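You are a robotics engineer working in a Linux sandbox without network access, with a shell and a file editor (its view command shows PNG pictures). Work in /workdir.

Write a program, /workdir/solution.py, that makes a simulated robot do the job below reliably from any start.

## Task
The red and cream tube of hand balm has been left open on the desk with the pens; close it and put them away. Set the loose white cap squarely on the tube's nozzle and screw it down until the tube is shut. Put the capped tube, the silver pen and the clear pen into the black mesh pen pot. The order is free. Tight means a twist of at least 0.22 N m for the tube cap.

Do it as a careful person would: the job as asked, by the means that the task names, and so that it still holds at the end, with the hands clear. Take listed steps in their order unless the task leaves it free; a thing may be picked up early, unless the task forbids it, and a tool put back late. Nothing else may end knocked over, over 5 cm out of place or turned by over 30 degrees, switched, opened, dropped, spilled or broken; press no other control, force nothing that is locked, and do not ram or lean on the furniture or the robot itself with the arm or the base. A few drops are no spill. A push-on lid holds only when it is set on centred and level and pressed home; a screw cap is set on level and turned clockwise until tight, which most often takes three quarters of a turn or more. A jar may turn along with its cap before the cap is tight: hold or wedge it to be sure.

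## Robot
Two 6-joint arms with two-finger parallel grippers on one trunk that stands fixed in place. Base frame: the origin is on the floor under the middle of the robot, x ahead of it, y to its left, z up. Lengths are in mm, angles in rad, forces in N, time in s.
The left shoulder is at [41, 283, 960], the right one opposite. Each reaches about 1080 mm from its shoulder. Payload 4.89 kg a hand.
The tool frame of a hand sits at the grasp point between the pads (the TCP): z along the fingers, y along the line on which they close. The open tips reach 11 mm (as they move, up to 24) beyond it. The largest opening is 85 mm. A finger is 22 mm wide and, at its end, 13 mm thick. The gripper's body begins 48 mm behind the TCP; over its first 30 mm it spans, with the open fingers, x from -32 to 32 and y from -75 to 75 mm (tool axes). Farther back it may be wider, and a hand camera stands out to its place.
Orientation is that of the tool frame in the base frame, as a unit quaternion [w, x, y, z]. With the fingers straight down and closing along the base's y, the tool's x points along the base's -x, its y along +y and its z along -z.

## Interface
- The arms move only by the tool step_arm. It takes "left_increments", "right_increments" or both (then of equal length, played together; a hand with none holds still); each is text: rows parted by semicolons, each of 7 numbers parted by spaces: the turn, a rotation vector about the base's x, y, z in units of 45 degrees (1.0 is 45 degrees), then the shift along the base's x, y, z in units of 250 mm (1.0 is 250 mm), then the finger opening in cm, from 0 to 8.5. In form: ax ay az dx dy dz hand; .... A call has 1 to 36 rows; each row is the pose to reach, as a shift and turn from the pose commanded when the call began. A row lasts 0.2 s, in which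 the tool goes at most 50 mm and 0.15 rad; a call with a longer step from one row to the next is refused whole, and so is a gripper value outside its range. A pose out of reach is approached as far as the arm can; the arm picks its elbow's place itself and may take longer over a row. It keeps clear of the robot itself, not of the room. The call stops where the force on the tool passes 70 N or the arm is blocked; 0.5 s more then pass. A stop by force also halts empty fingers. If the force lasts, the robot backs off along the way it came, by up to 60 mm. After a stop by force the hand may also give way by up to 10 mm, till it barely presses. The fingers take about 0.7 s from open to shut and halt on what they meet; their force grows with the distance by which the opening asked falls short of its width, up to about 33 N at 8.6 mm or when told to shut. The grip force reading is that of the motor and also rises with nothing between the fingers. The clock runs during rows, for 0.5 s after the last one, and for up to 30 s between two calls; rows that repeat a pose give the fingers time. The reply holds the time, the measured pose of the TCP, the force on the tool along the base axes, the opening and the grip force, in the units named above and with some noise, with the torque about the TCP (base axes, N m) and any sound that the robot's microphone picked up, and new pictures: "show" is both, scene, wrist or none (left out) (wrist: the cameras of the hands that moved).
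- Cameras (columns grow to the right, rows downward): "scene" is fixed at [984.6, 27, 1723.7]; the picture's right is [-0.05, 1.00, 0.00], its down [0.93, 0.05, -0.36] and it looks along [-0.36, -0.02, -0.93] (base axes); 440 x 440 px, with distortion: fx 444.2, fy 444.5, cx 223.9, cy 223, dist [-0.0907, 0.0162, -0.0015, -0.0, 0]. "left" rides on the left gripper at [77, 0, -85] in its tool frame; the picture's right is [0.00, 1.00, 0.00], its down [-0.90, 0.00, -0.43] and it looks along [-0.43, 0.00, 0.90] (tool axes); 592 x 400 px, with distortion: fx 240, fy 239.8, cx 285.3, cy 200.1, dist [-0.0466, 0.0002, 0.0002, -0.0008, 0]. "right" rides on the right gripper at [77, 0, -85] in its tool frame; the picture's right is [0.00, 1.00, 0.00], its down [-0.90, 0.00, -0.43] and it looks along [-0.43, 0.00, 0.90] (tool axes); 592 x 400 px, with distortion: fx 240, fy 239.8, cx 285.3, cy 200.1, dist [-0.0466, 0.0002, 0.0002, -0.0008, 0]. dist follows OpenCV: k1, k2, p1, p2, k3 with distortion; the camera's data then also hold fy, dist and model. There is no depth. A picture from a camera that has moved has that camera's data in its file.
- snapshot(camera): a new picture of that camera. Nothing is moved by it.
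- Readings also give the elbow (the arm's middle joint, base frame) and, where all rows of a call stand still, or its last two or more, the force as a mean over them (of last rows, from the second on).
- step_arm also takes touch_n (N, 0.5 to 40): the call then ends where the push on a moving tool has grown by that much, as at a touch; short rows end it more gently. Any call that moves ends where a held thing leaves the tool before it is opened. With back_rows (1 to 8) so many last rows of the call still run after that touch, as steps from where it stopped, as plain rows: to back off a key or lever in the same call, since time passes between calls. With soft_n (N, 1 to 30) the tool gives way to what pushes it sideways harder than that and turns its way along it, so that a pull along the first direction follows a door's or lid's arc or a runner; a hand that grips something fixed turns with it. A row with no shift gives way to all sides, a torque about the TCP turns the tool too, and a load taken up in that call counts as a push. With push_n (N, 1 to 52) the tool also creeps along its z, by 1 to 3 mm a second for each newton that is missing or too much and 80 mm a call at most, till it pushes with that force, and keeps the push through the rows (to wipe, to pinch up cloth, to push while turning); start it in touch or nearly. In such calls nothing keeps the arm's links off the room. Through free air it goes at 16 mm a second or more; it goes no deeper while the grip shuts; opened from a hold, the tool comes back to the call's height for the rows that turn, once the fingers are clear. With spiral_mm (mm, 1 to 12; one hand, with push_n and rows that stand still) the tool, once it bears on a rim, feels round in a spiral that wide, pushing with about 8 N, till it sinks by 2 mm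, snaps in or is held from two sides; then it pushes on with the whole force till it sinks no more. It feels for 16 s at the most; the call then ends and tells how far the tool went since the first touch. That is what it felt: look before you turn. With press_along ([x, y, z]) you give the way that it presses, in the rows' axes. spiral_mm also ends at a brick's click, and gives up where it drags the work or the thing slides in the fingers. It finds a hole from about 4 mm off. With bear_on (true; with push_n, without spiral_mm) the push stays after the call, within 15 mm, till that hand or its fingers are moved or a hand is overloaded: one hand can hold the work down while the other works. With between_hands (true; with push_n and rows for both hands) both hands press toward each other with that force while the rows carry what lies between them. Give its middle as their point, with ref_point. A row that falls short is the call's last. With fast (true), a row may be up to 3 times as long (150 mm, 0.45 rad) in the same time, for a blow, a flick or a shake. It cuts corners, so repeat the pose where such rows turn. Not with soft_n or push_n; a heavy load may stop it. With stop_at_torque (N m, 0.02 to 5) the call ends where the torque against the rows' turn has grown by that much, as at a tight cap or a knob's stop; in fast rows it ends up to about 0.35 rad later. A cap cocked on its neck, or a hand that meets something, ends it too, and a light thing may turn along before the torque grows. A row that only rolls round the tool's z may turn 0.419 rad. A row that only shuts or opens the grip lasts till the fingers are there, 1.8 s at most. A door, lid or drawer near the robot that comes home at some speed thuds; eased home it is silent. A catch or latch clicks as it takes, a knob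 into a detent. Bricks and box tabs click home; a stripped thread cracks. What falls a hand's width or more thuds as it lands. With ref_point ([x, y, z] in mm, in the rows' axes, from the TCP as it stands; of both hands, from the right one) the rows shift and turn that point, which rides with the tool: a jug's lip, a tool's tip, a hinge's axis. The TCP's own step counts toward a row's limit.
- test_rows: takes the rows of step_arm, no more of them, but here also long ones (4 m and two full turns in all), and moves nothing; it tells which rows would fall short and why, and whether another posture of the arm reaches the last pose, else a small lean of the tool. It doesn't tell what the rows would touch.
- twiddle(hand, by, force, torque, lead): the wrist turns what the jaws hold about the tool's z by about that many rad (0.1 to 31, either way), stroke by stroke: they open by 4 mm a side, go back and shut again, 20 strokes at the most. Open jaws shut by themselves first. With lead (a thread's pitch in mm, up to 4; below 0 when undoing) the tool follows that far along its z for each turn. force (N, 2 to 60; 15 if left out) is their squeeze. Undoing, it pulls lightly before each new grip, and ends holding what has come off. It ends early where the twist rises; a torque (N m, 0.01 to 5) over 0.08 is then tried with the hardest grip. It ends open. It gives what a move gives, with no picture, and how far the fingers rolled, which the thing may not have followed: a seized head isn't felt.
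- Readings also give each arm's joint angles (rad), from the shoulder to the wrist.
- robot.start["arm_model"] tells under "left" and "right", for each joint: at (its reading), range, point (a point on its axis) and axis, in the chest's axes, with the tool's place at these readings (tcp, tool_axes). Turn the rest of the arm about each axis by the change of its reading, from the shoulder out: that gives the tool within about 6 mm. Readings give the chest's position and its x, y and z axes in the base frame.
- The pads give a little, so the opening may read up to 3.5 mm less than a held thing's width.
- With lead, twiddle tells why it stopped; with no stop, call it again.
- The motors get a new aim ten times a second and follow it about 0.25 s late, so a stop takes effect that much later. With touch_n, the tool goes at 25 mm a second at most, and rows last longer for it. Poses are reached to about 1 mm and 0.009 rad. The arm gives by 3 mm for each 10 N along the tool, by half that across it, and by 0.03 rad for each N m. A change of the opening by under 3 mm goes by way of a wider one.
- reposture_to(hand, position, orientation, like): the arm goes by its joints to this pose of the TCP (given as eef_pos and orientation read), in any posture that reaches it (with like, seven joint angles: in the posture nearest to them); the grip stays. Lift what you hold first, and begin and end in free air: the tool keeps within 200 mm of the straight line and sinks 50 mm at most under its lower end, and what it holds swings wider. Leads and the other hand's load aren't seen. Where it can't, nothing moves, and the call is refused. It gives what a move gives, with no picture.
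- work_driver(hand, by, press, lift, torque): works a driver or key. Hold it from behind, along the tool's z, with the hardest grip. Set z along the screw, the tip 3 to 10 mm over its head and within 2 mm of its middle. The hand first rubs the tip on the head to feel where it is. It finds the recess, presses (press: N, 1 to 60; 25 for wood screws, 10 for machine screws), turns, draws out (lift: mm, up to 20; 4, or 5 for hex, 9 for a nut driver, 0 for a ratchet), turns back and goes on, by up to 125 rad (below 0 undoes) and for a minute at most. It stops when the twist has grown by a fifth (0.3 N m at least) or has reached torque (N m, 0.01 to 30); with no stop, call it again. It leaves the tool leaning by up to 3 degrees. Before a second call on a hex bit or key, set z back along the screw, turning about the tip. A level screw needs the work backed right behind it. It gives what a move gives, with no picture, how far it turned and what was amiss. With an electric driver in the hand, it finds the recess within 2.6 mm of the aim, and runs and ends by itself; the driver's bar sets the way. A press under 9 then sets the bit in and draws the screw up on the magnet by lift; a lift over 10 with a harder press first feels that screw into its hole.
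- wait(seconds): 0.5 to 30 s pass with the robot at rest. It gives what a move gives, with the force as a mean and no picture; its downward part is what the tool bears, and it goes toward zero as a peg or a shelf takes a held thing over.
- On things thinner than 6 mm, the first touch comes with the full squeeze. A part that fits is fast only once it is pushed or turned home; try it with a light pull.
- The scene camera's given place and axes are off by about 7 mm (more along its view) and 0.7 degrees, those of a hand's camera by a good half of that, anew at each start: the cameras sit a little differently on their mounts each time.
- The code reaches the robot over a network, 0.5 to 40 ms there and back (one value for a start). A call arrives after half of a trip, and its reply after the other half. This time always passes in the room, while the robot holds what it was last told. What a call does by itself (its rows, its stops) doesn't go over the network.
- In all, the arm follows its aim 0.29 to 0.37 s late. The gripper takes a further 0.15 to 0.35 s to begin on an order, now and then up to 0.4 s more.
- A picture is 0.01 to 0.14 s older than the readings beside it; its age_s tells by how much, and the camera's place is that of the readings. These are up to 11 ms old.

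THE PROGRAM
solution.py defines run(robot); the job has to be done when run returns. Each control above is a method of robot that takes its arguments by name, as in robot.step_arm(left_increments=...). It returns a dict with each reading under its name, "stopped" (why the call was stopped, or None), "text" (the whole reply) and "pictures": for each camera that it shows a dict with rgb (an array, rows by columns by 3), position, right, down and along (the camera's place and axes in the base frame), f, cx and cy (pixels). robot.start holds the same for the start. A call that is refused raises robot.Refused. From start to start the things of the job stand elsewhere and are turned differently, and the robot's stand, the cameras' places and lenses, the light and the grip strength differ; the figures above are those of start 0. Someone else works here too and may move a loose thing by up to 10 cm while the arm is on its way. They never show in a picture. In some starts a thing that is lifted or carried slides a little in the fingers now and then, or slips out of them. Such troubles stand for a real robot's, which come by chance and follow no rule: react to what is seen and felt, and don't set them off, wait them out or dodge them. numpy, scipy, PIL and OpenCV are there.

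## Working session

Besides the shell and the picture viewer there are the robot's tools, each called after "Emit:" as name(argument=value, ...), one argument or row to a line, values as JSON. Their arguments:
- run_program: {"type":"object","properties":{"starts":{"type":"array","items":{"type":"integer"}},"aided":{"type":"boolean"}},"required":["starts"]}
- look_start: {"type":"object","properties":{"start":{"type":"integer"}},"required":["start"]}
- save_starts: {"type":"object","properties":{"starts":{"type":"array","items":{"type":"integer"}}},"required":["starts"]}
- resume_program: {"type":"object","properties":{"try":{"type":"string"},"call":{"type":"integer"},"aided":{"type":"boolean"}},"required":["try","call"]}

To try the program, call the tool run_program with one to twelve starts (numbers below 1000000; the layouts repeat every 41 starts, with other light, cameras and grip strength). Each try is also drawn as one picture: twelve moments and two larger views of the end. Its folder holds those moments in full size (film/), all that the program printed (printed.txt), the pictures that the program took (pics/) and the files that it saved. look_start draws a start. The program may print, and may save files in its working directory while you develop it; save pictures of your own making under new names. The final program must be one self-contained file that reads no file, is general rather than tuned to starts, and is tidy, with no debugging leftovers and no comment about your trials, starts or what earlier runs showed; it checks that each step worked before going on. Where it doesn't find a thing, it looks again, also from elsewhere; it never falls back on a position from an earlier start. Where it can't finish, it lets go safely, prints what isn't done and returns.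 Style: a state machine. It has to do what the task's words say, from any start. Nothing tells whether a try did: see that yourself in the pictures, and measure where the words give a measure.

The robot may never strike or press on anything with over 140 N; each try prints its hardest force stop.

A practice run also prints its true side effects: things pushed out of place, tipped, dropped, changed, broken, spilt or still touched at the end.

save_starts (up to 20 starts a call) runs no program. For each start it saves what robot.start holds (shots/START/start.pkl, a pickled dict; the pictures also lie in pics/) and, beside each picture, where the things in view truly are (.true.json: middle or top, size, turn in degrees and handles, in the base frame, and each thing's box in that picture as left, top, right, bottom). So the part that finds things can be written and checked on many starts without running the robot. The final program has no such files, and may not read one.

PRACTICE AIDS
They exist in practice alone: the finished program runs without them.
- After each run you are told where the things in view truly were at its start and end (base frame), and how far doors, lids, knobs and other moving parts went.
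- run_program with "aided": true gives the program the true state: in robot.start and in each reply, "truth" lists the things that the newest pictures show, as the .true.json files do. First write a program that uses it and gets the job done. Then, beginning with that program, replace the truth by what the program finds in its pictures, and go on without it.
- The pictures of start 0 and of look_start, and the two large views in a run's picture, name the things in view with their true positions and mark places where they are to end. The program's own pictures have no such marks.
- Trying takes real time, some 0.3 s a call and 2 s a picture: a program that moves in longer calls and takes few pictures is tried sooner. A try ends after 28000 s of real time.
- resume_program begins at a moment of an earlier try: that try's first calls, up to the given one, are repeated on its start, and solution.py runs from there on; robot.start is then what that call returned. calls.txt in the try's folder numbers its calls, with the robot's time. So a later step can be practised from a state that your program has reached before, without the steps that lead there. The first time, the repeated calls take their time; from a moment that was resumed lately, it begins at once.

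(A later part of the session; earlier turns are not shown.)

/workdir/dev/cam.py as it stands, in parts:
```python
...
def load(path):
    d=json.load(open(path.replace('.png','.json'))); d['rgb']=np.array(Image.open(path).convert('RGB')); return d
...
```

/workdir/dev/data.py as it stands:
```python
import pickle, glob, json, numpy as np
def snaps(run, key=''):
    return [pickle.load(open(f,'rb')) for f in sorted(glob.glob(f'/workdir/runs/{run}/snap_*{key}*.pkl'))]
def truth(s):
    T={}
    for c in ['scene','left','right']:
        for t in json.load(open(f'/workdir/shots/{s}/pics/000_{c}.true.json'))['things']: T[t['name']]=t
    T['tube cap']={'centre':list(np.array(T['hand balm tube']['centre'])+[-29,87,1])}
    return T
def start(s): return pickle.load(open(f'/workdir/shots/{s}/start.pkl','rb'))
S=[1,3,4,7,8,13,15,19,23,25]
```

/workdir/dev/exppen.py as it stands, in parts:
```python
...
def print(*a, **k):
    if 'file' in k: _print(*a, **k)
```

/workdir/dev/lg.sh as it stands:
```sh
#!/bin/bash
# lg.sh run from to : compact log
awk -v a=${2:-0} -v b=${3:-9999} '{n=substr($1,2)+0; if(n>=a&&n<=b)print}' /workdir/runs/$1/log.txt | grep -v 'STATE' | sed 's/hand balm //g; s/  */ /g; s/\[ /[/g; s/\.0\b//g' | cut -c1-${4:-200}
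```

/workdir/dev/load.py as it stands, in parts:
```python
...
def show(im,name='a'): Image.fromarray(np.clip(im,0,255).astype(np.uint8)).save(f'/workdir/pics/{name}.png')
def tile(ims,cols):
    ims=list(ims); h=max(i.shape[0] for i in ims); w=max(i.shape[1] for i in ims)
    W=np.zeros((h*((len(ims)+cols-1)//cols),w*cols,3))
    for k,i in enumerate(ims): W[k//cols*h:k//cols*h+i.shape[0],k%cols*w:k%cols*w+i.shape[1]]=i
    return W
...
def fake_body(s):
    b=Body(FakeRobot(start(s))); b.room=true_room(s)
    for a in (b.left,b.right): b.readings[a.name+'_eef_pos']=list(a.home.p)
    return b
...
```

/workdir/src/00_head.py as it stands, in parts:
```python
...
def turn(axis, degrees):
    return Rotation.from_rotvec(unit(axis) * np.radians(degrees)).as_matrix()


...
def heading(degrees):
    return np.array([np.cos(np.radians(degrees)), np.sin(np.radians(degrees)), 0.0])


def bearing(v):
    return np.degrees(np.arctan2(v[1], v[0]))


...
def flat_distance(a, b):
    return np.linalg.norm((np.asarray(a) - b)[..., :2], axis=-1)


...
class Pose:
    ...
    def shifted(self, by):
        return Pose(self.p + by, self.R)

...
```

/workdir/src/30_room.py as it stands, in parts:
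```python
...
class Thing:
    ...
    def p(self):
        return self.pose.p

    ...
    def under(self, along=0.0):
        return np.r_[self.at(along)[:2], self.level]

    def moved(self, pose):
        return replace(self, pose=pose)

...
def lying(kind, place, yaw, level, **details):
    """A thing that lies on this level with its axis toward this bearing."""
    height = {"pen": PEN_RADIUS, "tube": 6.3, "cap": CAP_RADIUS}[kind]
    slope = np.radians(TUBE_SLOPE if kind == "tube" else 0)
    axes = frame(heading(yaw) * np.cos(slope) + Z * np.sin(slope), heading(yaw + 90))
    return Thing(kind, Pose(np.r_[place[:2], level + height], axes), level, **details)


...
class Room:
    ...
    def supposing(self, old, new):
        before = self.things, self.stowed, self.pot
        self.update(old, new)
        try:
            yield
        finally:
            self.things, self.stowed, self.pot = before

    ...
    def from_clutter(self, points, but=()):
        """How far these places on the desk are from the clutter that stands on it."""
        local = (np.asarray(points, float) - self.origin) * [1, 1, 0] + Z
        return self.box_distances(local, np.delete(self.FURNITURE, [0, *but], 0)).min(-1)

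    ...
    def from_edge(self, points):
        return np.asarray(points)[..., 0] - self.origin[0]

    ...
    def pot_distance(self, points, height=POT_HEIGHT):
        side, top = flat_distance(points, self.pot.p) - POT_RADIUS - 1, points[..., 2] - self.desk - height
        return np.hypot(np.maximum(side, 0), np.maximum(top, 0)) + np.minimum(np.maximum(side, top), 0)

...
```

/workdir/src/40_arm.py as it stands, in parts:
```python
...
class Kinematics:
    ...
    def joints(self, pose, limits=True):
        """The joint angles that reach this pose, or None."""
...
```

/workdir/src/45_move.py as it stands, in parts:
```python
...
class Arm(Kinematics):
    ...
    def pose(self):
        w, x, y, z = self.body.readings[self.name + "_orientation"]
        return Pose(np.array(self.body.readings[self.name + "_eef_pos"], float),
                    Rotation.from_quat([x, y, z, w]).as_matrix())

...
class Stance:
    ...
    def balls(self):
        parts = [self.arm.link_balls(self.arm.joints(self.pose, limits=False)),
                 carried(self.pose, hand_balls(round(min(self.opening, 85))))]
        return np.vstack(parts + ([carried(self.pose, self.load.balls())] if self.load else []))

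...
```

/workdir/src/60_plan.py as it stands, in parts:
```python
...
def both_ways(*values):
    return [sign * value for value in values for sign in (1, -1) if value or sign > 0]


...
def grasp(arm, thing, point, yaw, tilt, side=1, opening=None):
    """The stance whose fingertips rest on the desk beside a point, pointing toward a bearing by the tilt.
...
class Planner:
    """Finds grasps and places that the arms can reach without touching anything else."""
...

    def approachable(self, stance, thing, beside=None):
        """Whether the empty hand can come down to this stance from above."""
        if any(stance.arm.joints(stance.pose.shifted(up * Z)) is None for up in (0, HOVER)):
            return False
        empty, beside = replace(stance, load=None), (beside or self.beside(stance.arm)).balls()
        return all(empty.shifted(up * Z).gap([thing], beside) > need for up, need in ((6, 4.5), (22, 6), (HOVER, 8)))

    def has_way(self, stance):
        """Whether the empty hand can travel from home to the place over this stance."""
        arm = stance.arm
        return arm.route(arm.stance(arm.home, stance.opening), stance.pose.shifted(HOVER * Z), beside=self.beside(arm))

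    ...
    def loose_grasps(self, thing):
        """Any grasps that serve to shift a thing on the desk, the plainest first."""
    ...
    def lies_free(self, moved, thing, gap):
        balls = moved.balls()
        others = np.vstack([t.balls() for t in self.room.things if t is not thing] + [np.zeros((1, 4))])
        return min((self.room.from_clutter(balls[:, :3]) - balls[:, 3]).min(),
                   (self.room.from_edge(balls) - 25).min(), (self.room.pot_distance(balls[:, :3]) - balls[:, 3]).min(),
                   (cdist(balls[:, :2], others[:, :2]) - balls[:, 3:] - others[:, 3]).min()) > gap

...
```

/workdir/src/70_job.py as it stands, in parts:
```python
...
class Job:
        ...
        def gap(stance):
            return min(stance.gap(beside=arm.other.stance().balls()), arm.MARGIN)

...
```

Emit:
run_program(
  starts=[177,166,169,206,208,212,213,220,221,224,227,230],
  aided=true,
)

```text
start 177: the program ran to its end; ended at 651 s after 337 calls; force stops 0; side effects: none; picture: runs/044_start177/film.png
truly, at the start (base frame, mm): hand balm tube middle [849.0, 93.0, 759.0], turned -1.0 degrees; pen pot middle [793.0, -150.0, 802.0], turned -136.0 degrees; silver pen middle [908.0, -121.0, 758.0], turned -101.0 degrees; clear pen middle [1023.0, -40.0, 758.0], turned -134.0 degrees; tube cap middle [820.0, 180.0, 760.0], turned -90.0 degrees
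truly, at the end (base frame, mm): hand balm tube middle [805.0, -148.0, 794.0], turned 29.0 degrees; pen pot middle [796.0, -147.0, 802.0], turned -136.0 degrees; silver pen middle [780.0, -136.0, 819.0], turned -144.0 degrees; clear pen middle [804.0, -160.0, 823.0], turned -4.0 degrees; tube cap middle [792.0, -125.0, 841.0], turned -25.0 degrees
truly, parts that move: volume knob turns from 0 (shut) to 270 (open) degrees: 0 at the start, 0 to 0 on the way, 0 at the end; mic gain knob turns from 0 (shut) to 270 (open) degrees: 0 at the start, 0 to 0 on the way, 0 at the end; line gain knob turns from 0 (shut) to 270 (open) degrees: 0 at the start, 0 to 0 on the way, 0 at the end; monitor screen turns from 0 (shut) to 16 (open) degrees: -0 at the start, -0 to -0 on the way, -0 at the end; mouse click button slides from 0 (shut) to 1 (open) mm: -0 at the start, -0 to -0 on the way, -0 at the end; monitor dimmer button slides from 0 (shut) to 2 (open) mm: -0 at the start, -0 to -0 on the way, -0 at the end; laptop second ctrl key slides from 0 (shut) to 1 (open) mm: -0 at the start, -0 to -0 on the way, -0 at the end; clear pen button slides from 0 (shut) to 4 (open) mm: -0 at the start, -0 to -0 on the way, -0 at the end
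Setback: the tube has slipped out.
Setback: the right hand was stopped: stopped in row 8 (right hand): the held thing left the tool; the commanded pose is now the measured one.
Done: the shut tube and both pens are in the pot.

start 166: the program ran to its end; ended at 924 s after 474 calls; force stops 0; side effects: none; picture: runs/044_start166/film.png
truly, at the start (base frame, mm): hand balm tube middle [849.0, 93.0, 759.0], turned -1.0 degrees; pen pot middle [801.0, -143.0, 802.0], turned -121.0 degrees; silver pen middle [920.0, -58.0, 758.0], turned -90.0 degrees; clear pen middle [1003.0, -29.0, 758.0], turned 36.0 degrees
truly, at the end (base frame, mm): hand balm tube middle [811.0, -160.0, 799.0], turned 48.0 degrees; pen pot middle [802.0, -145.0, 802.0], turned -119.0 degrees; silver pen middle [801.0, -119.0, 825.0], turned 87.0 degrees; clear pen middle [793.0, -170.0, 831.0], turned -104.0 degrees; tube cap middle [816.0, -165.0, 852.0], turned 158.0 degrees
truly, parts that move: volume knob turns from 0 (shut) to 270 (open) degrees: 0 at the start, 0 to 0 on the way, 0 at the end; mic gain knob turns from 0 (shut) to 270 (open) degrees: 0 at the start, 0 to 0 on the way, 0 at the end; line gain knob turns from 0 (shut) to 270 (open) degrees: 0 at the start, 0 to 0 on the way, 0 at the end; monitor screen turns from 0 (shut) to 16 (open) degrees: -0 at the start, -0 to -0 on the way, -0 at the end; mouse click button slides from 0 (shut) to 1 (open) mm: -0 at the start, -0 to -0 on the way, -0 at the end; monitor dimmer button slides from 0 (shut) to 2 (open) mm: -0 at the start, -0 to -0 on the way, -0 at the end; monitor brighter button slides from 0 (shut) to 2 (open) mm: -0 at the start, -0 to -0 on the way, -0 at the end; monitor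 power button slides from 0 (shut) to 2 (open) mm: -0 at the start, -0 to -0 on the way, -0 at the end
Setback: the right hand was stopped: stopped in row 15 (right hand): the held thing left the tool; the commanded pose is now the measured one.
Setback: the right hand was stopped: stopped in row 7 (right hand): the held thing left the tool; the commanded pose is now the measured one.
Setback: the pen has slipped out.
Setback: the pen has slipped out.
Done: the shut tube and both pens are in the pot.

start 169: the program ran to its end; ended at 638 s after 325 calls; force stops 0; side effects: none; picture: runs/044_start169/film.png
truly, at the start (base frame, mm): hand balm tube middle [799.0, 93.0, 759.0], turned -1.0 degrees; pen pot middle [747.0, -43.0, 802.0], turned 46.0 degrees; silver pen middle [873.0, -105.0, 758.0], turned 75.0 degrees; clear pen middle [947.0, 39.0, 758.0], turned 130.0 degrees; tube cap middle [770.0, 180.0, 760.0], turned -90.0 degrees; laptop space key middle [790.0, 517.0, 766.0], slid to -0.0 (shut 0.0, open 1.0); laptop second alt key middle [837.0, 465.0, 766.0], slid to -0.0 (shut 0.0, open 1.0); laptop alt key middle [745.0, 568.0, 766.0], slid to -0.0 (shut 0.0, open 1.0); black laptop middle [802.0, 515.0, 759.0], turned -48.0 degrees; laptop fn key middle [856.0, 444.0, 766.0], slid to -0.0 (shut 0.0, open 1.0); laptop letter n key middle [814.0, 519.0, 766.0], slid to -0.0 (shut 0.0, open 1.0); laptop letter b key middle [801.0, 533.0, 766.0], slid to -0.0 (shut 0.0, open 1.0); laptop sys key middle [729.0, 586.0, 766.0], slid to -0.0 (shut 0.0, open 1.0); laptop letter m key middle [826.0, 505.0, 766.0], slid to -0.0 (shut 0.0, open 1.0); laptop letter v key middle [789.0, 548.0, 766.0], slid to -0.0 (shut 0.0, open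 1.0); laptop comma key middle [839.0, 491.0, 766.0], slid to -0.0 (shut 0.0, open 1.0)
truly, at the end (base frame, mm): hand balm tube middle [760.0, -61.0, 799.0], turned 45.0 degrees; pen pot middle [750.0, -47.0, 802.0], turned 44.0 degrees; silver pen middle [743.0, -22.0, 824.0], turned 115.0 degrees; clear pen middle [775.0, -41.0, 830.0], turned 6.0 degrees
truly, parts that move: laptop space key slides from 0 (shut) to 1 (open) mm: -0 at the start, -0 to -0 on the way, -0 at the end; laptop second alt key slides from 0 (shut) to 1 (open) mm: -0 at the start, -0 to -0 on the way, -0 at the end; laptop alt key slides from 0 (shut) to 1 (open) mm: -0 at the start, -0 to -0 on the way, -0 at the end; laptop fn key slides from 0 (shut) to 1 (open) mm: -0 at the start, -0 to -0 on the way, -0 at the end; laptop letter n key slides from 0 (shut) to 1 (open) mm: -0 at the start, -0 to -0 on the way, -0 at the end; laptop letter b key slides from 0 (shut) to 1 (open) mm: -0 at the start, -0 to -0 on the way, -0 at the end; laptop sys key slides from 0 (shut) to 1 (open) mm: -0 at the start, -0 to -0 on the way, -0 at the end; laptop letter m key slides from 0 (shut) to 1 (open) mm: -0 at the start, -0 to -0 on the way, -0 at the end
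Setback: the left hand was stopped: stopped in row 10 (left hand): the held thing left the tool; the commanded pose is now the measured one.
Setback: the left hand was stopped: stopped in row 22 (left hand): the held thing left the tool; the commanded pose is now the measured one.
Setback: the left hand was stopped: stopped in row 12 (left hand): the held thing left the tool; the commanded pose is now the measured one.
Done: the shut tube and both pens are in the pot.

start 206: the program ran to its end; ended at 566 s after 277 calls; force stops 0; side effects: none; picture: runs/044_start206/film.png
truly, at the start (base frame, mm): hand balm tube middle [799.0, 93.0, 759.0], turned -1.0 degrees; pen pot middle [793.0, -30.0, 802.0], turned -168.0 degrees; silver pen middle [882.0, -87.0, 758.0], turned 109.0 degrees; clear pen middle [917.0, 131.0, 758.0], turned 89.0 degrees; tube cap middle [770.0, 180.0, 760.0], turned -90.0 degrees; laptop second alt key middle [837.0, 465.0, 766.0], slid to -0.0 (shut 0.0, open 1.0); laptop fn key middle [856.0, 444.0, 766.0], slid to -0.0 (shut 0.0, open 1.0); laptop space key middle [790.0, 518.0, 766.0], slid to -0.0 (shut 0.0, open 1.0); laptop second ctrl key middle [878.0, 419.0, 766.0], slid to -0.0 (shut 0.0, open 1.0); laptop comma key middle [839.0, 491.0, 766.0], slid to -0.0 (shut 0.0, open 1.0); laptop full stop key middle [851.0, 477.0, 766.0], slid to -0.0 (shut 0.0, open 1.0); laptop letter m key middle [826.0, 505.0, 766.0], slid to -0.0 (shut 0.0, open 1.0); laptop slash key middle [864.0, 463.0, 766.0], slid to -0.0 (shut 0.0, open 1.0); black laptop middle [802.0, 515.0, 759.0], turned -48.0 degrees; laptop letter n key middle [814.0, 520.0, 766.0], slid to -0.0 (shut 0.0, open 1.0); laptop letter b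 key middle [801.0, 534.0, 766.0], slid to -0.0 (shut 0.0, open 1.0)
truly, at the end (base frame, mm): hand balm tube middle [805.0, -45.0, 799.0], turned 48.0 degrees; pen pot middle [795.0, -33.0, 802.0], turned -167.0 degrees; silver pen middle [781.0, -35.0, 817.0], turned -113.0 degrees; clear pen middle [785.0, -58.0, 830.0], turned -101.0 degrees
truly, parts that move: laptop second alt key slides from 0 (shut) to 1 (open) mm: -0 at the start, -0 to -0 on the way, -0 at the end; laptop fn key slides from 0 (shut) to 1 (open) mm: -0 at the start, -0 to -0 on the way, -0 at the end; laptop space key slides from 0 (shut) to 1 (open) mm: -0 at the start, -0 to -0 on the way, -0 at the end; laptop second ctrl key slides from 0 (shut) to 1 (open) mm: -0 at the start, -0 to -0 on the way, -0 at the end; laptop comma key slides from 0 (shut) to 1 (open) mm: -0 at the start, -0 to -0 on the way, -0 at the end; laptop full stop key slides from 0 (shut) to 1 (open) mm: -0 at the start, -0 to -0 on the way, -0 at the end; laptop letter m key slides from 0 (shut) to 1 (open) mm: -0 at the start, -0 to -0 on the way, -0 at the end; laptop slash key slides from 0 (shut) to 1 (open) mm: -0 at the start, -0 to -0 on the way, -0 at the end
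Setback: the left hand was stopped: stopped in row 7 (left hand): the held thing left the tool; the commanded pose is now the measured one.
Done: the shut tube and both pens are in the pot.

start 208: the program ran to its end; ended at 613 s after 315 calls; force stops 0; side effects: none; picture: runs/044_start208/film.png
truly, at the start (base frame, mm): hand balm tube middle [899.0, 93.0, 759.0], turned -1.0 degrees; pen pot middle [820.0, -186.0, 802.0], turned -168.0 degrees; silver pen middle [986.0, -39.0, 758.0], turned -153.0 degrees; clear pen middle [1004.0, 180.0, 758.0], turned -71.0 degrees
truly, at the end (base frame, mm): hand balm tube middle [825.0, -203.0, 799.0], turned 25.0 degrees; pen pot middle [823.0, -190.0, 802.0], turned -172.0 degrees; silver pen middle [837.0, -185.0, 818.0], turned -44.0 degrees; clear pen middle [832.0, -192.0, 830.0], turned -43.0 degrees; tube cap middle [829.0, -213.0, 851.0], turned -24.0 degrees
truly, parts that move: volume knob turns from 0 (shut) to 270 (open) degrees: 0 at the start, 0 to 0 on the way, 0 at the end; mic gain knob turns from 0 (shut) to 270 (open) degrees: 0 at the start, 0 to 0 on the way, 0 at the end; line gain knob turns from 0 (shut) to 270 (open) degrees: 0 at the start, 0 to 0 on the way, 0 at the end; monitor screen turns from 0 (shut) to 16 (open) degrees: -0 at the start, -0 to -0 on the way, -0 at the end; mouse click button slides from 0 (shut) to 1 (open) mm: -0 at the start, -0 to -0 on the way, -0 at the end; silver pen button slides from 0 (shut) to 4 (open) mm: -0 at the start, -0 to -0 on the way, -0 at the end; monitor dimmer button slides from 0 (shut) to 2 (open) mm: -0 at the start, -0 to -0 on the way, -0 at the end; monitor brighter button slides from 0 (shut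) to 2 (open) mm: -0 at the start, -0 to -0 on the way, -0 at the end
Setback: the right hand was stopped: stopped in row 8 (right hand): the held thing left the tool; the commanded pose is now the measured one.
Setback: the left hand was stopped: stopped in row 7 (left hand): the held thing left the tool; the commanded pose is now the measured one.
Done: the shut tube and both pens are in the pot.

start 212: the program ran to its end; ended at 512 s after 255 calls; force stops 0; side effects: none; picture: runs/044_start212/film.png
truly, at the start (base frame, mm): hand balm tube middle [799.0, 143.0, 759.0], turned -1.0 degrees; pen pot middle [756.0, -42.0, 802.0], turned -102.0 degrees; silver pen middle [957.0, 48.0, 758.0], turned -24.0 degrees; clear pen middle [894.0, 223.0, 758.0], turned -119.0 degrees; tube cap middle [770.0, 230.0, 760.0], turned -90.0 degrees; bench side speaker power button middle [972.0, -271.0, 968.0], slid to -0.0 (shut 0.0, open 2.0)
truly, at the end (base frame, mm): hand balm tube middle [774.0, -51.0, 799.0], turned 59.0 degrees; pen pot middle [758.0, -44.0, 802.0], turned -100.0 degrees; silver pen middle [762.0, -67.0, 824.0], turned -66.0 degrees; clear pen middle [748.0, -18.0, 830.0], turned 121.0 degrees; clear pen button middle [739.0, -4.0, 907.0], slid to -0.0 (shut 0.0, open 4.0)
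truly, parts that move: bench side speaker power button slides from 0 (shut) to 2 (open) mm: -0 at the start, -0 to -0 on the way, -0 at the end; volume knob turns from 0 (shut) to 270 (open) degrees: 0 at the start, 0 to 0 on the way, 0 at the end; mic gain knob turns from 0 (shut) to 270 (open) degrees: 0 at the start, 0 to 0 on the way, 0 at the end; line gain knob turns from 0 (shut) to 270 (open) degrees: 0 at the start, 0 to 0 on the way, 0 at the end; monitor screen turns from 0 (shut) to 16 (open) degrees: -0 at the start, -0 to -0 on the way, -0 at the end; mouse click button slides from 0 (shut) to 1 (open) mm: -0 at the start, -0 to -0 on the way, -0 at the end; monitor dimmer button slides from 0 (shut) to 2 (open) mm: -0 at the start, -0 to -0 on the way, -0 at the end; monitor brighter button slides from 0 (shut) to 2 (open) mm: -0 at the start, -0 to -0 on the way, -0 at the end
Done: the shut tube and both pens are in the pot.

start 213: the program ran to its end; ended at 679 s after 343 calls; force stops 0; side effects: none; picture: runs/044_start213/film.png
truly, at the start (base frame, mm): hand balm tube middle [899.0, 93.0, 759.0], turned -1.0 degrees; pen pot middle [858.0, -27.0, 802.0], turned -51.0 degrees; silver pen middle [970.0, -58.0, 758.0], turned -90.0 degrees; clear pen middle [1022.0, -10.0, 758.0], turned -80.0 degrees
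truly, at the end (base frame, mm): pen pot middle [858.0, -30.0, 802.0], turned -53.0 degrees; silver pen middle [850.0, -5.0, 825.0], turned 102.0 degrees; clear pen middle [878.0, -43.0, 829.0], turned -56.0 degrees
truly, parts that move: volume knob turns from 0 (shut) to 270 (open) degrees: 0 at the start, 0 to 0 on the way, 0 at the end; mic gain knob turns from 0 (shut) to 270 (open) degrees: 0 at the start, 0 to 0 on the way, 0 at the end; line gain knob turns from 0 (shut) to 270 (open) degrees: 0 at the start, 0 to 0 on the way, 0 at the end; monitor screen turns from 0 (shut) to 16 (open) degrees: -0 at the start, -0 to -0 on the way, -0 at the end; mouse click button slides from 0 (shut) to 1 (open) mm: -0 at the start, -0 to -0 on the way, -0 at the end; monitor dimmer button slides from 0 (shut) to 2 (open) mm: -0 at the start, -0 to -0 on the way, -0 at the end; laptop second ctrl key slides from 0 (shut) to 1 (open) mm: -0 at the start, -0 to -0 on the way, -0 at the end; silver pen button slides from 0 (shut) to 4 (open) mm: -0 at the start, -0 to -0 on the way, -0 at the end
Setback: the tube has slipped out.
Setback: the left hand was stopped: stopped in row 7 (left hand): the held thing left the tool; the commanded pose is now the measured one.
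Setback: the left hand was stopped: stopped in row 22 (left hand): the held thing left the tool; the commanded pose is now the measured one.
Done: the shut tube and both pens are in the pot.

start 220: the program ran to its end; ended at 488 s after 232 calls; force stops 0; side effects: none; picture: runs/044_start220/film.png
truly, at the start (base frame, mm): hand balm tube middle [799.0, 43.0, 759.0], turned -1.0 degrees; pen pot middle [690.0, -49.0, 802.0], turned -39.0 degrees; silver pen middle [866.0, -57.0, 758.0], turned -102.0 degrees; clear pen middle [925.0, 38.0, 758.0], turned 90.0 degrees; tube cap middle [770.0, 130.0, 760.0], turned -90.0 degrees
truly, at the end (base frame, mm): hand balm tube middle [715.0, -61.0, 799.0], turned 56.0 degrees; pen pot middle [699.0, -53.0, 802.0], turned -36.0 degrees; silver pen middle [697.0, -63.0, 816.0], turned -51.0 degrees; clear pen middle [723.0, -41.0, 830.0], turned 20.0 degrees; tube cap middle [720.0, -65.0, 852.0], turned 2.0 degrees; clear pen button middle [739.0, -35.0, 906.0], slid to -0.0 (shut 0.0, open 4.0); laptop sys key middle [729.0, 536.0, 766.0], slid to -0.0 (shut 0.0, open 1.0); laptop ctrl key middle [712.0, 555.0, 766.0], slid to -0.0 (shut 0.0, open 1.0)
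truly, parts that move: volume knob turns from 0 (shut) to 270 (open) degrees: 0 at the start, 0 to 0 on the way, 0 at the end; mic gain knob turns from 0 (shut) to 270 (open) degrees: 0 at the start, 0 to 0 on the way, 0 at the end; monitor screen turns from 0 (shut) to 16 (open) degrees: -0 at the start, -0 to -0 on the way, -0 at the end; laptop second ctrl key slides from 0 (shut) to 1 (open) mm: -0 at the start, -0 to -0 on the way, -0 at the end; line gain knob turns from 0 (shut) to 270 (open) degrees: 0 at the start, 0 to 0 on the way, 0 at the end; laptop fn key slides from 0 (shut) to 1 (open) mm: -0 at the start, -0 to -0 on the way, -0 at the end; laptop second shift key slides from 0 (shut) to 1 (open) mm: -0 at the start, -0 to -0 on the way, -0 at the end; laptop second alt key slides from 0 (shut) to 1 (open) mm: -0 at the start, -0 to -0 on the way, -0 at the end
Setback: the right hand was stopped: stopped in row 7 (right hand): the held thing left the tool; the commanded pose is now the measured one.
Setback: the left hand was stopped: stopped in row 7 (left hand): the held thing left the tool; the commanded pose is now the measured one.
Done: the shut tube and both pens are in the pot.

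start 221: the program ran to its end; ended at 1094 s after 550 calls; force stops 0; side effects: none; picture: runs/044_start221/film.png
truly, at the start (base frame, mm): hand balm tube middle [899.0, 43.0, 759.0], turned -1.0 degrees; pen pot middle [896.0, -104.0, 802.0], turned 136.0 degrees; silver pen middle [1006.0, -140.0, 758.0], turned 90.0 degrees; clear pen middle [1022.0, 38.0, 758.0], turned -175.0 degrees; tube cap middle [870.0, 130.0, 760.0], turned -90.0 degrees
truly, at the end (base frame, mm): hand balm tube middle [853.0, -48.0, 795.0], turned 36.0 degrees; pen pot middle [863.0, -53.0, 802.0], turned 137.0 degrees; silver pen middle [876.0, -70.0, 822.0], turned -22.0 degrees; clear pen middle [857.0, -81.0, 831.0], turned -114.0 degrees
truly, parts that move: volume knob turns from 0 (shut) to 270 (open) degrees: 0 at the start, 0 to 0 on the way, 0 at the end; mic gain knob turns from 0 (shut) to 270 (open) degrees: 0 at the start, 0 to 0 on the way, 0 at the end; monitor screen turns from 0 (shut) to 16 (open) degrees: -0 at the start, -0 to -0 on the way, -0 at the end; laptop second ctrl key slides from 0 (shut) to 1 (open) mm: -0 at the start, -0 to -0 on the way, -0 at the end; line gain knob turns from 0 (shut) to 270 (open) degrees: 0 at the start, 0 to 0 on the way, 0 at the end; laptop fn key slides from 0 (shut) to 1 (open) mm: -0 at the start, -0 to -0 on the way, -0 at the end; laptop second shift key slides from 0 (shut) to 1 (open) mm: -0 at the start, -0 to -0 on the way, -0 at the end; laptop second alt key slides from 0 (shut) to 1 (open) mm: -0 at the start, -0 to -0 on the way, -0 at the end
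Setback: the tube has slipped out.
Setback: the right hand was stopped: stopped in row 14 (right hand): the held thing left the tool; the commanded pose is now the measured one.
Setback: the right hand was stopped: stopped in row 11 (right hand): the held thing left the tool; the commanded pose is now the measured one.
Setback: the pot has been moved.
Setback: the cap has slipped out.
Done: the shut tube and both pens are in the pot.

start 224: the program ran to its end; ended at 601 s after 284 calls; force stops 0; side effects: none; picture: runs/044_start224/film.png
truly, at the start (base frame, mm): hand balm tube middle [899.0, 143.0, 759.0], turned -1.0 degrees; pen pot middle [869.0, -37.0, 802.0], turned 168.0 degrees; silver pen middle [1009.0, -44.0, 758.0], turned 11.0 degrees; clear pen middle [1009.0, 86.0, 758.0], turned -15.0 degrees; tube cap middle [870.0, 230.0, 760.0], turned -90.0 degrees; laptop space key middle [890.0, 567.0, 766.0], slid to -0.0 (shut 0.0, open 1.0); laptop second alt key middle [937.0, 515.0, 766.0], slid to -0.0 (shut 0.0, open 1.0); laptop alt key middle [845.0, 618.0, 766.0], slid to -0.0 (shut 0.0, open 1.0); black laptop middle [902.0, 565.0, 759.0], turned -48.0 degrees; laptop sys key middle [830.0, 636.0, 766.0], slid to -0.0 (shut 0.0, open 1.0); laptop fn key middle [956.0, 494.0, 766.0], slid to -0.0 (shut 0.0, open 1.0); laptop letter b key middle [901.0, 583.0, 766.0], slid to -0.0 (shut 0.0, open 1.0); laptop letter n key middle [914.0, 569.0, 766.0], slid to -0.0 (shut 0.0, open 1.0); laptop letter v key middle [889.0, 597.0, 766.0], slid to -0.0 (shut 0.0, open 1.0); laptop letter m key middle [926.0, 555.0, 766.0], slid to -0.0 (shut 0.0, open 1.0); laptop letter c key middle [876.0, 612.0, 766.0], slid to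 -0.0 (shut 0.0, open 1.0)
truly, at the end (base frame, mm): hand balm tube middle [862.0, -50.0, 799.0], turned 3.0 degrees; pen pot middle [869.0, -37.0, 802.0], turned 168.0 degrees; silver pen middle [874.0, -11.0, 825.0], turned 82.0 degrees; clear pen middle [891.0, -55.0, 831.0], turned -63.0 degrees
truly, parts that move: laptop space key slides from 0 (shut) to 1 (open) mm: -0 at the start, -0 to -0 on the way, -0 at the end; laptop second alt key slides from 0 (shut) to 1 (open) mm: -0 at the start, -0 to -0 on the way, -0 at the end; laptop alt key slides from 0 (shut) to 1 (open) mm: -0 at the start, -0 to -0 on the way, -0 at the end; laptop sys key slides from 0 (shut) to 1 (open) mm: -0 at the start, -0 to -0 on the way, -0 at the end; laptop fn key slides from 0 (shut) to 1 (open) mm: -0 at the start, -0 to -0 on the way, -0 at the end; laptop letter b key slides from 0 (shut) to 1 (open) mm: -0 at the start, -0 to -0 on the way, -0 at the end; laptop letter n key slides from 0 (shut) to 1 (open) mm: -0 at the start, -0 to -0 on the way, -0 at the end; laptop letter v key slides from 0 (shut) to 1 (open) mm: -0 at the start, -0 to -0 on the way, -0 at the end
Done: the shut tube and both pens are in the pot.

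start 227: the program ran to its end; ended at 595 s after 265 calls; force stops 0; side effects: none; picture: runs/044_start227/film.png
truly, at the start (base frame, mm): hand balm tube middle [849.0, 93.0, 759.0], turned -1.0 degrees; pen pot middle [770.0, 10.0, 802.0], turned 8.0 degrees; silver pen middle [997.0, -26.0, 758.0], turned -75.0 degrees; clear pen middle [1005.0, 78.0, 758.0], turned 175.0 degrees; laptop alt key middle [795.0, 569.0, 766.0], slid to -0.0 (shut 0.0, open 1.0); laptop sys key middle [779.0, 586.0, 766.0], slid to -0.0 (shut 0.0, open 1.0); laptop space key middle [840.0, 518.0, 766.0], slid to -0.0 (shut 0.0, open 1.0); laptop ctrl key middle [762.0, 605.0, 766.0], slid to -0.0 (shut 0.0, open 1.0); laptop letter c key middle [826.0, 562.0, 766.0], slid to -0.0 (shut 0.0, open 1.0); laptop letter x key middle [814.0, 576.0, 766.0], slid to -0.0 (shut 0.0, open 1.0); laptop letter v key middle [839.0, 548.0, 766.0], slid to -0.0 (shut 0.0, open 1.0); laptop letter z key middle [801.0, 590.0, 766.0], slid to -0.0 (shut 0.0, open 1.0); laptop letter b key middle [851.0, 534.0, 766.0], slid to -0.0 (shut 0.0, open 1.0); black laptop middle [852.0, 515.0, 759.0], turned -48.0 degrees; laptop letter n key middle [864.0, 520.0, 766.0], slid to -0.0 (shut 0.0, open 1.0); laptop shift key middle [781.0, 613.0, 766.0], slid to -0.0 (shut 0.0, open 1.0)
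truly, at the end (base frame, mm): hand balm tube middle [776.0, 0.0, 799.0], turned 27.0 degrees; pen pot middle [770.0, 10.0, 802.0], turned 8.0 degrees; silver pen middle [1059.0, -37.0, 758.0], turned -103.0 degrees; clear pen middle [779.0, 35.0, 830.0], turned 59.0 degrees
truly, parts that move: laptop alt key slides from 0 (shut) to 1 (open) mm: -0 at the start, -0 to -0 on the way, -0 at the end; laptop sys key slides from 0 (shut) to 1 (open) mm: -0 at the start, -0 to -0 on the way, -0 at the end; laptop space key slides from 0 (shut) to 1 (open) mm: -0 at the start, -0 to -0 on the way, -0 at the end; laptop ctrl key slides from 0 (shut) to 1 (open) mm: -0 at the start, -0 to -0 on the way, -0 at the end; laptop letter c key slides from 0 (shut) to 1 (open) mm: -0 at the start, -0 to -0 on the way, -0 at the end; laptop letter x key slides from 0 (shut) to 1 (open) mm: -0 at the start, -0 to -0 on the way, -0 at the end; laptop letter v key slides from 0 (shut) to 1 (open) mm: -0 at the start, -0 to -0 on the way, -0 at the end; laptop letter z key slides from 0 (shut) to 1 (open) mm: -0 at the start, -0 to -0 on the way, -0 at the end
Setback: the pen is no longer where it was.
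Setback: the pen can't be reached.
Setback: the pen can't be reached.
Setback: the pen can't be reached.
Not done: not both pens are in the pot.

start 230: the program ran to its end; ended at 805 s after 359 calls; force stops 0; side effects: none; picture: runs/044_start230/film.png
truly, at the start (base frame, mm): hand balm tube middle [899.0, 93.0, 759.0], turned -1.0 degrees; pen pot middle [916.0, -81.0, 802.0], turned -161.0 degrees; silver pen middle [1043.0, -40.0, 758.0], turned -142.0 degrees; clear pen middle [1012.0, 131.0, 758.0], turned -80.0 degrees
truly, at the end (base frame, mm): hand balm tube middle [899.0, -103.0, 799.0], turned 156.0 degrees; pen pot middle [908.0, -85.0, 802.0], turned -178.0 degrees; silver pen middle [904.0, -60.0, 825.0], turned 100.0 degrees; clear pen middle [917.0, -91.0, 821.0], turned -17.0 degrees
truly, parts that move: volume knob turns from 0 (shut) to 270 (open) degrees: 0 at the start, 0 to 0 on the way, 0 at the end; mic gain knob turns from 0 (shut) to 270 (open) degrees: 0 at the start, 0 to 0 on the way, 0 at the end; line gain knob turns from 0 (shut) to 270 (open) degrees: 0 at the start, 0 to 0 on the way, 0 at the end; monitor screen turns from 0 (shut) to 16 (open) degrees: -0 at the start, -0 to -0 on the way, -0 at the end; monitor dimmer button slides from 0 (shut) to 2 (open) mm: -0 at the start, -0 to -0 on the way, -0 at the end; monitor brighter button slides from 0 (shut) to 2 (open) mm: -0 at the start, -0 to -0 on the way, -0 at the end; bench side speaker power button slides from 0 (shut) to 2 (open) mm: -0 at the start, -0 to -0 on the way, -0 at the end; mouse click button slides from 0 (shut) to 1 (open) mm: -0 at the start, -0 to -0 on the way, -0 at the end
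Done: the shut tube and both pens are in the pot.
```

```bash
cd /workdir/dev; ./lg.sh 044_start227 115 400 210 | head -60; cat > t99.py <<'E'
from load import *
ims=[]
for run in ('044_start213',):
    f=sorted(glob.glob(f'/workdir/runs/{run}/snap_*'))[-1]; d=pickle.load(open(f,'rb')); ims.append(d['pic']['rgb'][60:340,150:450]); print([(t['name'],t['centre']) for t in d['truth'] if 'tube' in t['name'] or 'pot' in t['name']])
ims=[cv2.resize(((i/255)**0.6*255).astype(np.float32),None,fx=1.6,fy=1.6) for i in ims]
f=sorted(glob.glob(f'/workdir/runs/044_start227/snap_*scene*'))[-1]; d=pickle.load(open(f,'rb')); ims.append(cv2.resize(((d['pic']['rgb'][200:400,100:340]/255)**0.6*255).astype(np.float32),None,fx=2.5,fy=2.5))
show(tile(ims,2))
E
python3 t99.py
```

```text
[118 248s] call step_arm stopped in row 4 (right hand): the torque grew by the amount asked; the commanded pose is now the measured one []
[118 248s] stroke 33 stopped in row 4 (right hand): the torque grew by the amount asked; th 0.04 23.80 15.30 True
[121 253s] grip 24.00
[124 262s] stow right ([782.4 -9.6 879.6] z 118/12 x -151) 104.07
[129 269s] pot <pot [770.2 11.3 751.8] ax 0/0 s 0.81> <pot [770.2 10.8 751.8] ax 0/0 s 0.93> [0.81, 1, 0.98]
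[131 276s] lowered [-0.4 1.1 -0.6]
[135 285s] seen <pot [770.1 11.6 751.8] ax 0/0 s 0.82> <pen [999.6 -35. 756.3] ax 104/90 s 0.44 L153> <pen [1008.7 78.5 756.3] ax 176/90 s 0.42 L153> []
[138 293s] pen <pen [998. -28.9 756.3] ax -76/90 s 1.00 L148> -0.35461283
[138 293s] shift left ([980.5 39.2 777.1] z -76/40 x 104) ([930. 23.3 777.1] z -90/40 x 90)
[145 310s] again <pen [998. -28.9 756.3] ax -76/90 s 1.00 L148> <pen [993.2 -30.1 756.3] ax -73/90 s 0.00 L148>
[145 310s] PRINT Setback: the pen is no longer where it was.
[152 324s] seen <pot [770.1 11.4 751.8] ax 0/0 s 0.90> <pen [1057.8 -45.1 756.3] ax 76/90 s 0.45 L153> <pen [1008.7 78.5 756.3] ax 176/90 s 0.42 L153> []
[155 332s] pen <pen [1003.5 78.5 756.3] ax 175/90 s 1.00 L161> 1.1383319
[155 332s] take left ([946.8 83.7 778. ] z -5/26 x 175)
[160 340s] again <pen [1003.5 78.5 756.3] ax 175/90 s 1.00 L161> <pen [1003.5 78.5 756.3] ax 176/90 s 1.00 L161>
[166 350s] touch [-0.4 0.5 1.3]
[170 355s] grip 10.60
[171 358s] stow left ([765. 25.9 896.4] z 58/54 x 66) 115.50
[176 365s] pot <pot [770.1 11.4 751.8] ax 0/0 s 0.90> <pot [771.4 11.8 751.8] ax 0/0 s 0.89> [0.89, 0, 1]
[178 373s] lowered [-0.2 0.1 -0.6]
[182 382s] seen <pot [770.1 11.4 751.8] ax 0/0 s 0.85> <pen [1057.8 -45.1 756.3] ax 76/90 s 0.45 L153> []
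[185 391s] pen <pen [1057.9 -40.2 756.3] ax -103/90 s 1.00 L145> -1.0090047
[185 391s] PRINT Setback: the pen can't be reached.
[191 407s] seen <pot [770.1 11.5 751.8] ax 0/0 s 0.85> <pen [1057.8 -45.1 756.3] ax 76/90 s 0.45 L153> []
[208 448s] seen <pot [770. 11.2 751.8] ax 0/0 s 0.85> <pen [1057.8 -45.1 756.3] ax 76/90 s 0.45 L153> []
[211 457s] pen <pen [1060. -40. 756.3] ax -103/90 s 1.00 L150> -0.97841
[211 457s] PRINT Setback: the pen can't be reached.
[217 472s] seen <pot [770.1 11.5 751.8] ax 0/0 s 0.84> <pen [1057.2 -47.5 756.3] ax 76/90 s 0.45 L153> []
[235 516s] seen <pot [769.9 11.4 751.8] ax 0/0 s 0.82> <pen [1057.8 -45.1 756.3] ax 76/90 s 0.45 L153> []
[238 524s] pen <pen [1059.8 -41. 756.3] ax -103/90 s 1.00 L150> -0.94145244
[238 524s] PRINT Setback: the pen can't be reached.
[244 539s] seen <pot [770.1 11.4 751.8] ax 0/0 s 0.86> <pen [1057.8 -45.1 756.3] ax 76/90 s 0.45 L153> []
[261 580s] seen <pot [770.1 11.2 751.8] ax 0/0 s 0.86> <pen [1057.8 -45.1 756.3] ax 76/90 s 0.45 L153> []
[265 596s] PRINT Not done: not both pens are in the pot.
[('hand balm tube', [859.0, -45.0, 799.0]), ('pen pot', [858.0, -30.0, 802.0]), ('tube cap', [859.0, -54.0, 852.0])]
```

View /workdir/pics/a.png

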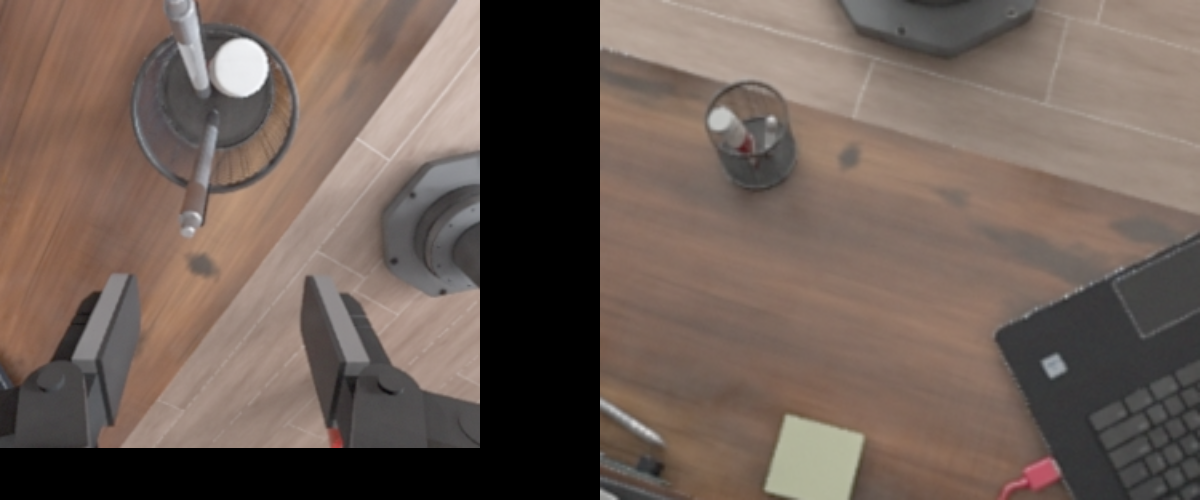

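```bash
cd /workdir/dev; cat > t100.py <<'E'
# things moved by up to 10 cm: how many have no grasp?
from load import *
log=lambda *a:None
rng=np.random.default_rng(int(sys.argv[1])); N=int(sys.argv[2])
def free(r,th,old):
    b=th.balls(); o=np.vstack([t.balls() for t in r.things if t is not old])
    return min((r.from_clutter(b[:,:3],[3])-b[:,3]).min()-3,(r.from_edge(b)-15).min(),(r.pot_distance(b[:,:3])-b[:,3]).min()-5,(cdist(b[:,:2],o[:,:2])-b[:,3:]-o[:,3]).min()-3)>0
B={s:fake_body(s) for s in range(30)}
bad=[];n=0;t=time.time()
while n<N:
    s=rng.integers(30); b=B[s]; r=b.room; P=Planner(b); th=r.things[rng.integers(4)]
    new=th.moved(Pose(th.p+heading(rng.uniform(0,360))*rng.uniform(40,100),turn(Z,rng.uniform(-45,45))@th.pose.R))
    if not free(r,new,th): continue
    n+=1
    if new.p[0]<930: continue
    with r.supposing(th,new):
        keep=r.things; r.things=[new]
        ok=any(P.has_way(g) for g in itertools.islice(P.loose_grasps(new),8)); r.things=keep
    if not ok:
        bad.append((s,new.kind,new.p,bearing(new.axis),new.length)); print(s,new.kind,new.p[:2].round(),(new.p-r.origin)[:2].round(),round(bearing(new.axis)%180),'pot',round(flat_distance(new.p,r.pot.p)),flush=True)
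print(len(bad),'of',n,round(time.time()-t)); pickle.dump(bad,open(f'/tmp/bad{sys.argv[1]}.pkl','wb'))
E
(OMP_NUM_THREADS=1 timeout 550 python3 t100.py 0 400 > /tmp/a0 2>&1 & OMP_NUM_THREADS=1 timeout 550 python3 t100.py 1 400 > /tmp/a1 2>&1; wait); cat /tmp/a0 /tmp/a1; grep -h -A6 "no longer where" ../runs/0[234]*/log.txt | grep "again\|seen" | head -0; grep -h -B1 -A4 "pen is no longer where\|tube is no longer\|cap is no longer" ../runs/0[234]*/log.txt | grep "again\|seen" | sed 's/  */ /g; s/<pot[^>]*>//' | cut -c1-220
```

```text
8 pen [1082.  -60.] [332. -10.] 87 pot 226
24 pen [1076.  -11.] [326.  39.] 75 pot 223
27 pen [1075.  -47.] [325.   3.] 92 pot 271
24 pen [1095.  -13.] [345.  37.] 102 pot 242
27 pen [1081.  -34.] [331.  16.] 110 pot 281
25 pen [1070.  -10.] [320.  40.] 30 pot 170
14 pen [1043. -112.] [343. -62.] 61 pot 227
25 pen [1043. -103.] [293. -53.] 178 pot 129
8 of 400 25
16 pen [956. -86.] [206.  14.] 127 pot 63
14 pen [1060.   28.] [360.  78.] 64 pot 268
9 pen [ 935. -200.] [ 285. -150.] 72 pot 163
24 pen [1097.   13.] [347.  63.] 74 pot 246
27 pen [1072.   21.] [322.  71.] 77 pot 292
13 pen [1056.  -86.] [356. -36.] 87 pot 271
17 pen [1054. -134.] [304. -84.] 74 pot 226
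17 pen [1068. -120.] [318. -70.] 69 pot 243
8 of 400 28
[159 335s] again <pen [ 903.4 -171.4 757.1] ax 105/90 s 1.00 L148> <pen [ 908.2 -170.1 757.1] ax 108/90 s 0.00 L148>
[165 346s] seen  <pen [ 994.6 -161.7 757.1] ax 128/90 s 0.45 L153> <pen [981. 106.8 757.1] ax 116/90 s 0.45 L153> []
[139 294s] again <pen [864.6 -89. 757.2] ax 91/90 s 1.00 L149> <pen [869.1 -88.9 757.2] ax 91/90 s 0.00 L149>
[146 307s] seen  <pen [954.2 25.1 757.2] ax 68/90 s 0.45 L153> <pen [ 805.9 -170.9 757.2] ax 80/90 s 0.35 L153> []
[140 299s] again <pen [934.3 234.1 757.7] ax 113/90 s 1.00 L158> <pen [933.3 233.8 757.7] ax 110/90 s 0.00 L158>
[146 310s] seen  <pen [835.3 229.3 757.7] ax 64/90 s 0.45 L153> <pen [969.8 85.2 757.7] ax 132/90 s 0.45 L153> []
[165 326s] again <pen [ 878.3 -170.5 757.7] ax 104/90 s 1.00 L146> <pen [ 881.7 -169.6 757.7] ax 105/90 s 0.00 L146>
[171 337s] seen  <pen [918.7 125.8 757.7] ax 88/90 s 0.45 L153> <pen [ 894.7 -101.1 757.7] ax 112/90 s 0.45 L153> []
[353 706s] again <pen [912.7 -51.3 757.4] ax 84/90 s 1.00 L160> <pen [917.7 -51.8 757.4] ax 85/90 s 0.00 L160>
[360 719s] seen  <pen [972.8 -65. 757.4] ax 112/90 s 0.45 L153> <pen [871.7 -7.6 757.4] ax 76/90 s 0.44 L153> []
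[137 290s] again <pen [929. -98.2 757.3] ax -121/90 s 1.00 L144> <pen [ 932.9 -100.5 757.3] ax -120/90 s 0.00 L144>
[145 306s] seen  <pen [989.6 -8.1 757.3] ax 176/90 s 0.45 L153> <pen [ 939.2 -150.3 757.3] ax 52/90 s 0.45 L153> []
[145 310s] again <pen [998. -28.9 756.3] ax -76/90 s 1.00 L148> <pen [993.2 -30.1 756.3] ax -73/90 s 0.00 L148>
[152 324s] seen  <pen [1057.8 -45.1 756.3] ax 76/90 s 0.45 L153> <pen [1008.7 78.5 756.3] ax 176/90 s 0.42 L153> []
```

```bash
cd /workdir/dev; cat > t101.py <<'E'
from load import *
log=lambda *a:None
bad=pickle.load(open('/tmp/bad0.pkl','rb'))+pickle.load(open('/tmp/bad1.pkl','rb'))+[(22,'pen',np.array([1059,-38,757.]),77,147)]
for s,kind,p,yaw,L in bad[int(sys.argv[1])::2]:
    b=fake_body(s); r=b.room; P=Planner(b); pen=lying('pen',p,yaw,r.desk,length=L); r.things=[pen]
    found=[]
    for arm,skew,along,tilt,side in itertools.product((b.left,b.right),both_ways(0,12,25,38,50,58,66),both_ways(0,20,38,55,66),both_ways(0,20,35,48,54,60,66),(1,-1)):
        y=yaw+skew; point=pen.under(along); sl=np.radians(abs(skew))
        op=min(16+22*np.tan(sl)+9.5*(1/np.cos(sl)-1),85)
        st=grasp(arm,pen,point,y,tilt,side,op)
        if arm.joints(st.pose) is None: continue
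        g=replace(st,load=None).shifted(6*Z).gap([pen])
        held=pen.moved(Pose(point,turn(Z,skew))@pen.pose.shifted(-point))
        found.append((round(g),P.approachable(st,pen),P.lies_free(held,pen,0),arm.name,skew,along,tilt,side,round(arm.joints(st.pose)[2],2)))
    ok=[f for f in found if f[1]]
    print(s,p[:2].round(),(p-r.origin)[:2].round(),round(yaw%180),'reach',len(found),'approach',len(ok),'free',sum(f[2] for f in ok),sorted(ok,key=lambda f:(not f[2],abs(f[4])+abs(f[6])))[:2] or max(found,default=None))
E
(OMP_NUM_THREADS=1 python3 t101.py 0 > /tmp/a0 2>&1 & OMP_NUM_THREADS=1 python3 t101.py 1 > /tmp/a1 2>&1; wait); cat /tmp/a0 /tmp/a1 | sed 's/np.True_/T/g; s/np.False_/F/g; s/np.float64//g; s/True/T/g; s/False/F/g'
```

```text
8 [1082.  -60.] [332. -10.] 87 reach 97 approach 2 free 0 [(6, T, F, 'right', -50, 20, -54, -1, (0.26)), (6, T, F, 'right', -58, 0, -54, -1, (0.19))]
27 [1075.  -47.] [325.   3.] 92 reach 95 approach 1 free 0 [(6, T, F, 'right', -50, 20, -54, -1, (0.21))]
27 [1081.  -34.] [331.  16.] 110 reach 38 approach 6 free 0 [(6, T, F, 'left', 25, -66, 48, 1, (0.15)), (6, T, F, 'left', 25, -66, 54, 1, (0.27))]
14 [1043. -112.] [343. -62.] 61 reach 469 approach 0 free 0 (4, F, T, 'right', -25, 55, 54, 1, (0.39))
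16 [956. -86.] [206.  14.] 127 reach 1517 approach 49 free 27 [(6, T, T, 'left', -12, 66, -20, 1, (0.5)), (6, T, T, 'left', -12, 66, -20, -1, (0.5))]
9 [ 935. -200.] [ 285. -150.] 72 reach 1589 approach 68 free 0 [(6, T, F, 'right', -50, 20, -20, 1, (1.1)), (6, T, F, 'right', -50, 20, -20, -1, (1.1))]
27 [1072.   21.] [322.  71.] 77 reach 61 approach 1 free 1 [(6, T, T, 'right', -25, 66, -54, -1, (0.16))]
17 [1054. -134.] [304. -84.] 74 reach 399 approach 3 free 0 [(5, T, F, 'right', -58, -66, 20, 1, (0.3)), (5, T, F, 'right', -58, -66, 20, -1, (0.3))]
22 [1059.  -38.] [359.  12.] 77 reach 192 approach 21 free 0 [(5, T, F, 'right', -25, -20, 48, 1, (0.24)), (6, T, F, 'right', -38, -38, 35, 1, (0.22))]
24 [1076.  -11.] [326.  39.] 75 reach 92 approach 19 free 0 [(6, T, F, 'right', -25, 55, -48, -1, (0.2)), (6, T, F, 'right', -25, 66, -48, -1, (0.31))]
24 [1095.  -13.] [345.  37.] 102 reach 6 approach 1 free 0 [(6, T, F, 'left', 50, -66, 54, 1, (0.19))]
25 [1070.  -10.] [320.  40.] 30 reach 253 approach 0 free 0 (-3, F, T, 'left', -66, 38, -54, -1, (0.22))
25 [1043. -103.] [293. -53.] 178 reach 617 approach 0 free 0 (2, F, T, 'right', 58, 0, -48, -1, (0.43))
14 [1060.   28.] [360.  78.] 64 reach 127 approach 14 free 2 [(6, T, T, 'right', 0, 66, -54, -1, (0.18)), (6, T, T, 'right', 0, 66, -60, -1, (0.16))]
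24 [1097.   13.] [347.  63.] 74 reach 8 approach 1 free 0 [(6, T, F, 'right', -50, 66, -54, -1, (0.25))]
13 [1056.  -86.] [356. -36.] 87 reach 305 approach 2 free 0 [(5, T, F, 'right', -50, 0, -35, 1, (0.16)), (5, T, F, 'right', -50, 0, -35, -1, (0.16))]
17 [1068. -120.] [318. -70.] 69 reach 290 approach 0 free 0 (3, F, F, 'right', -12, -55, 35, 1, (0.29))
```

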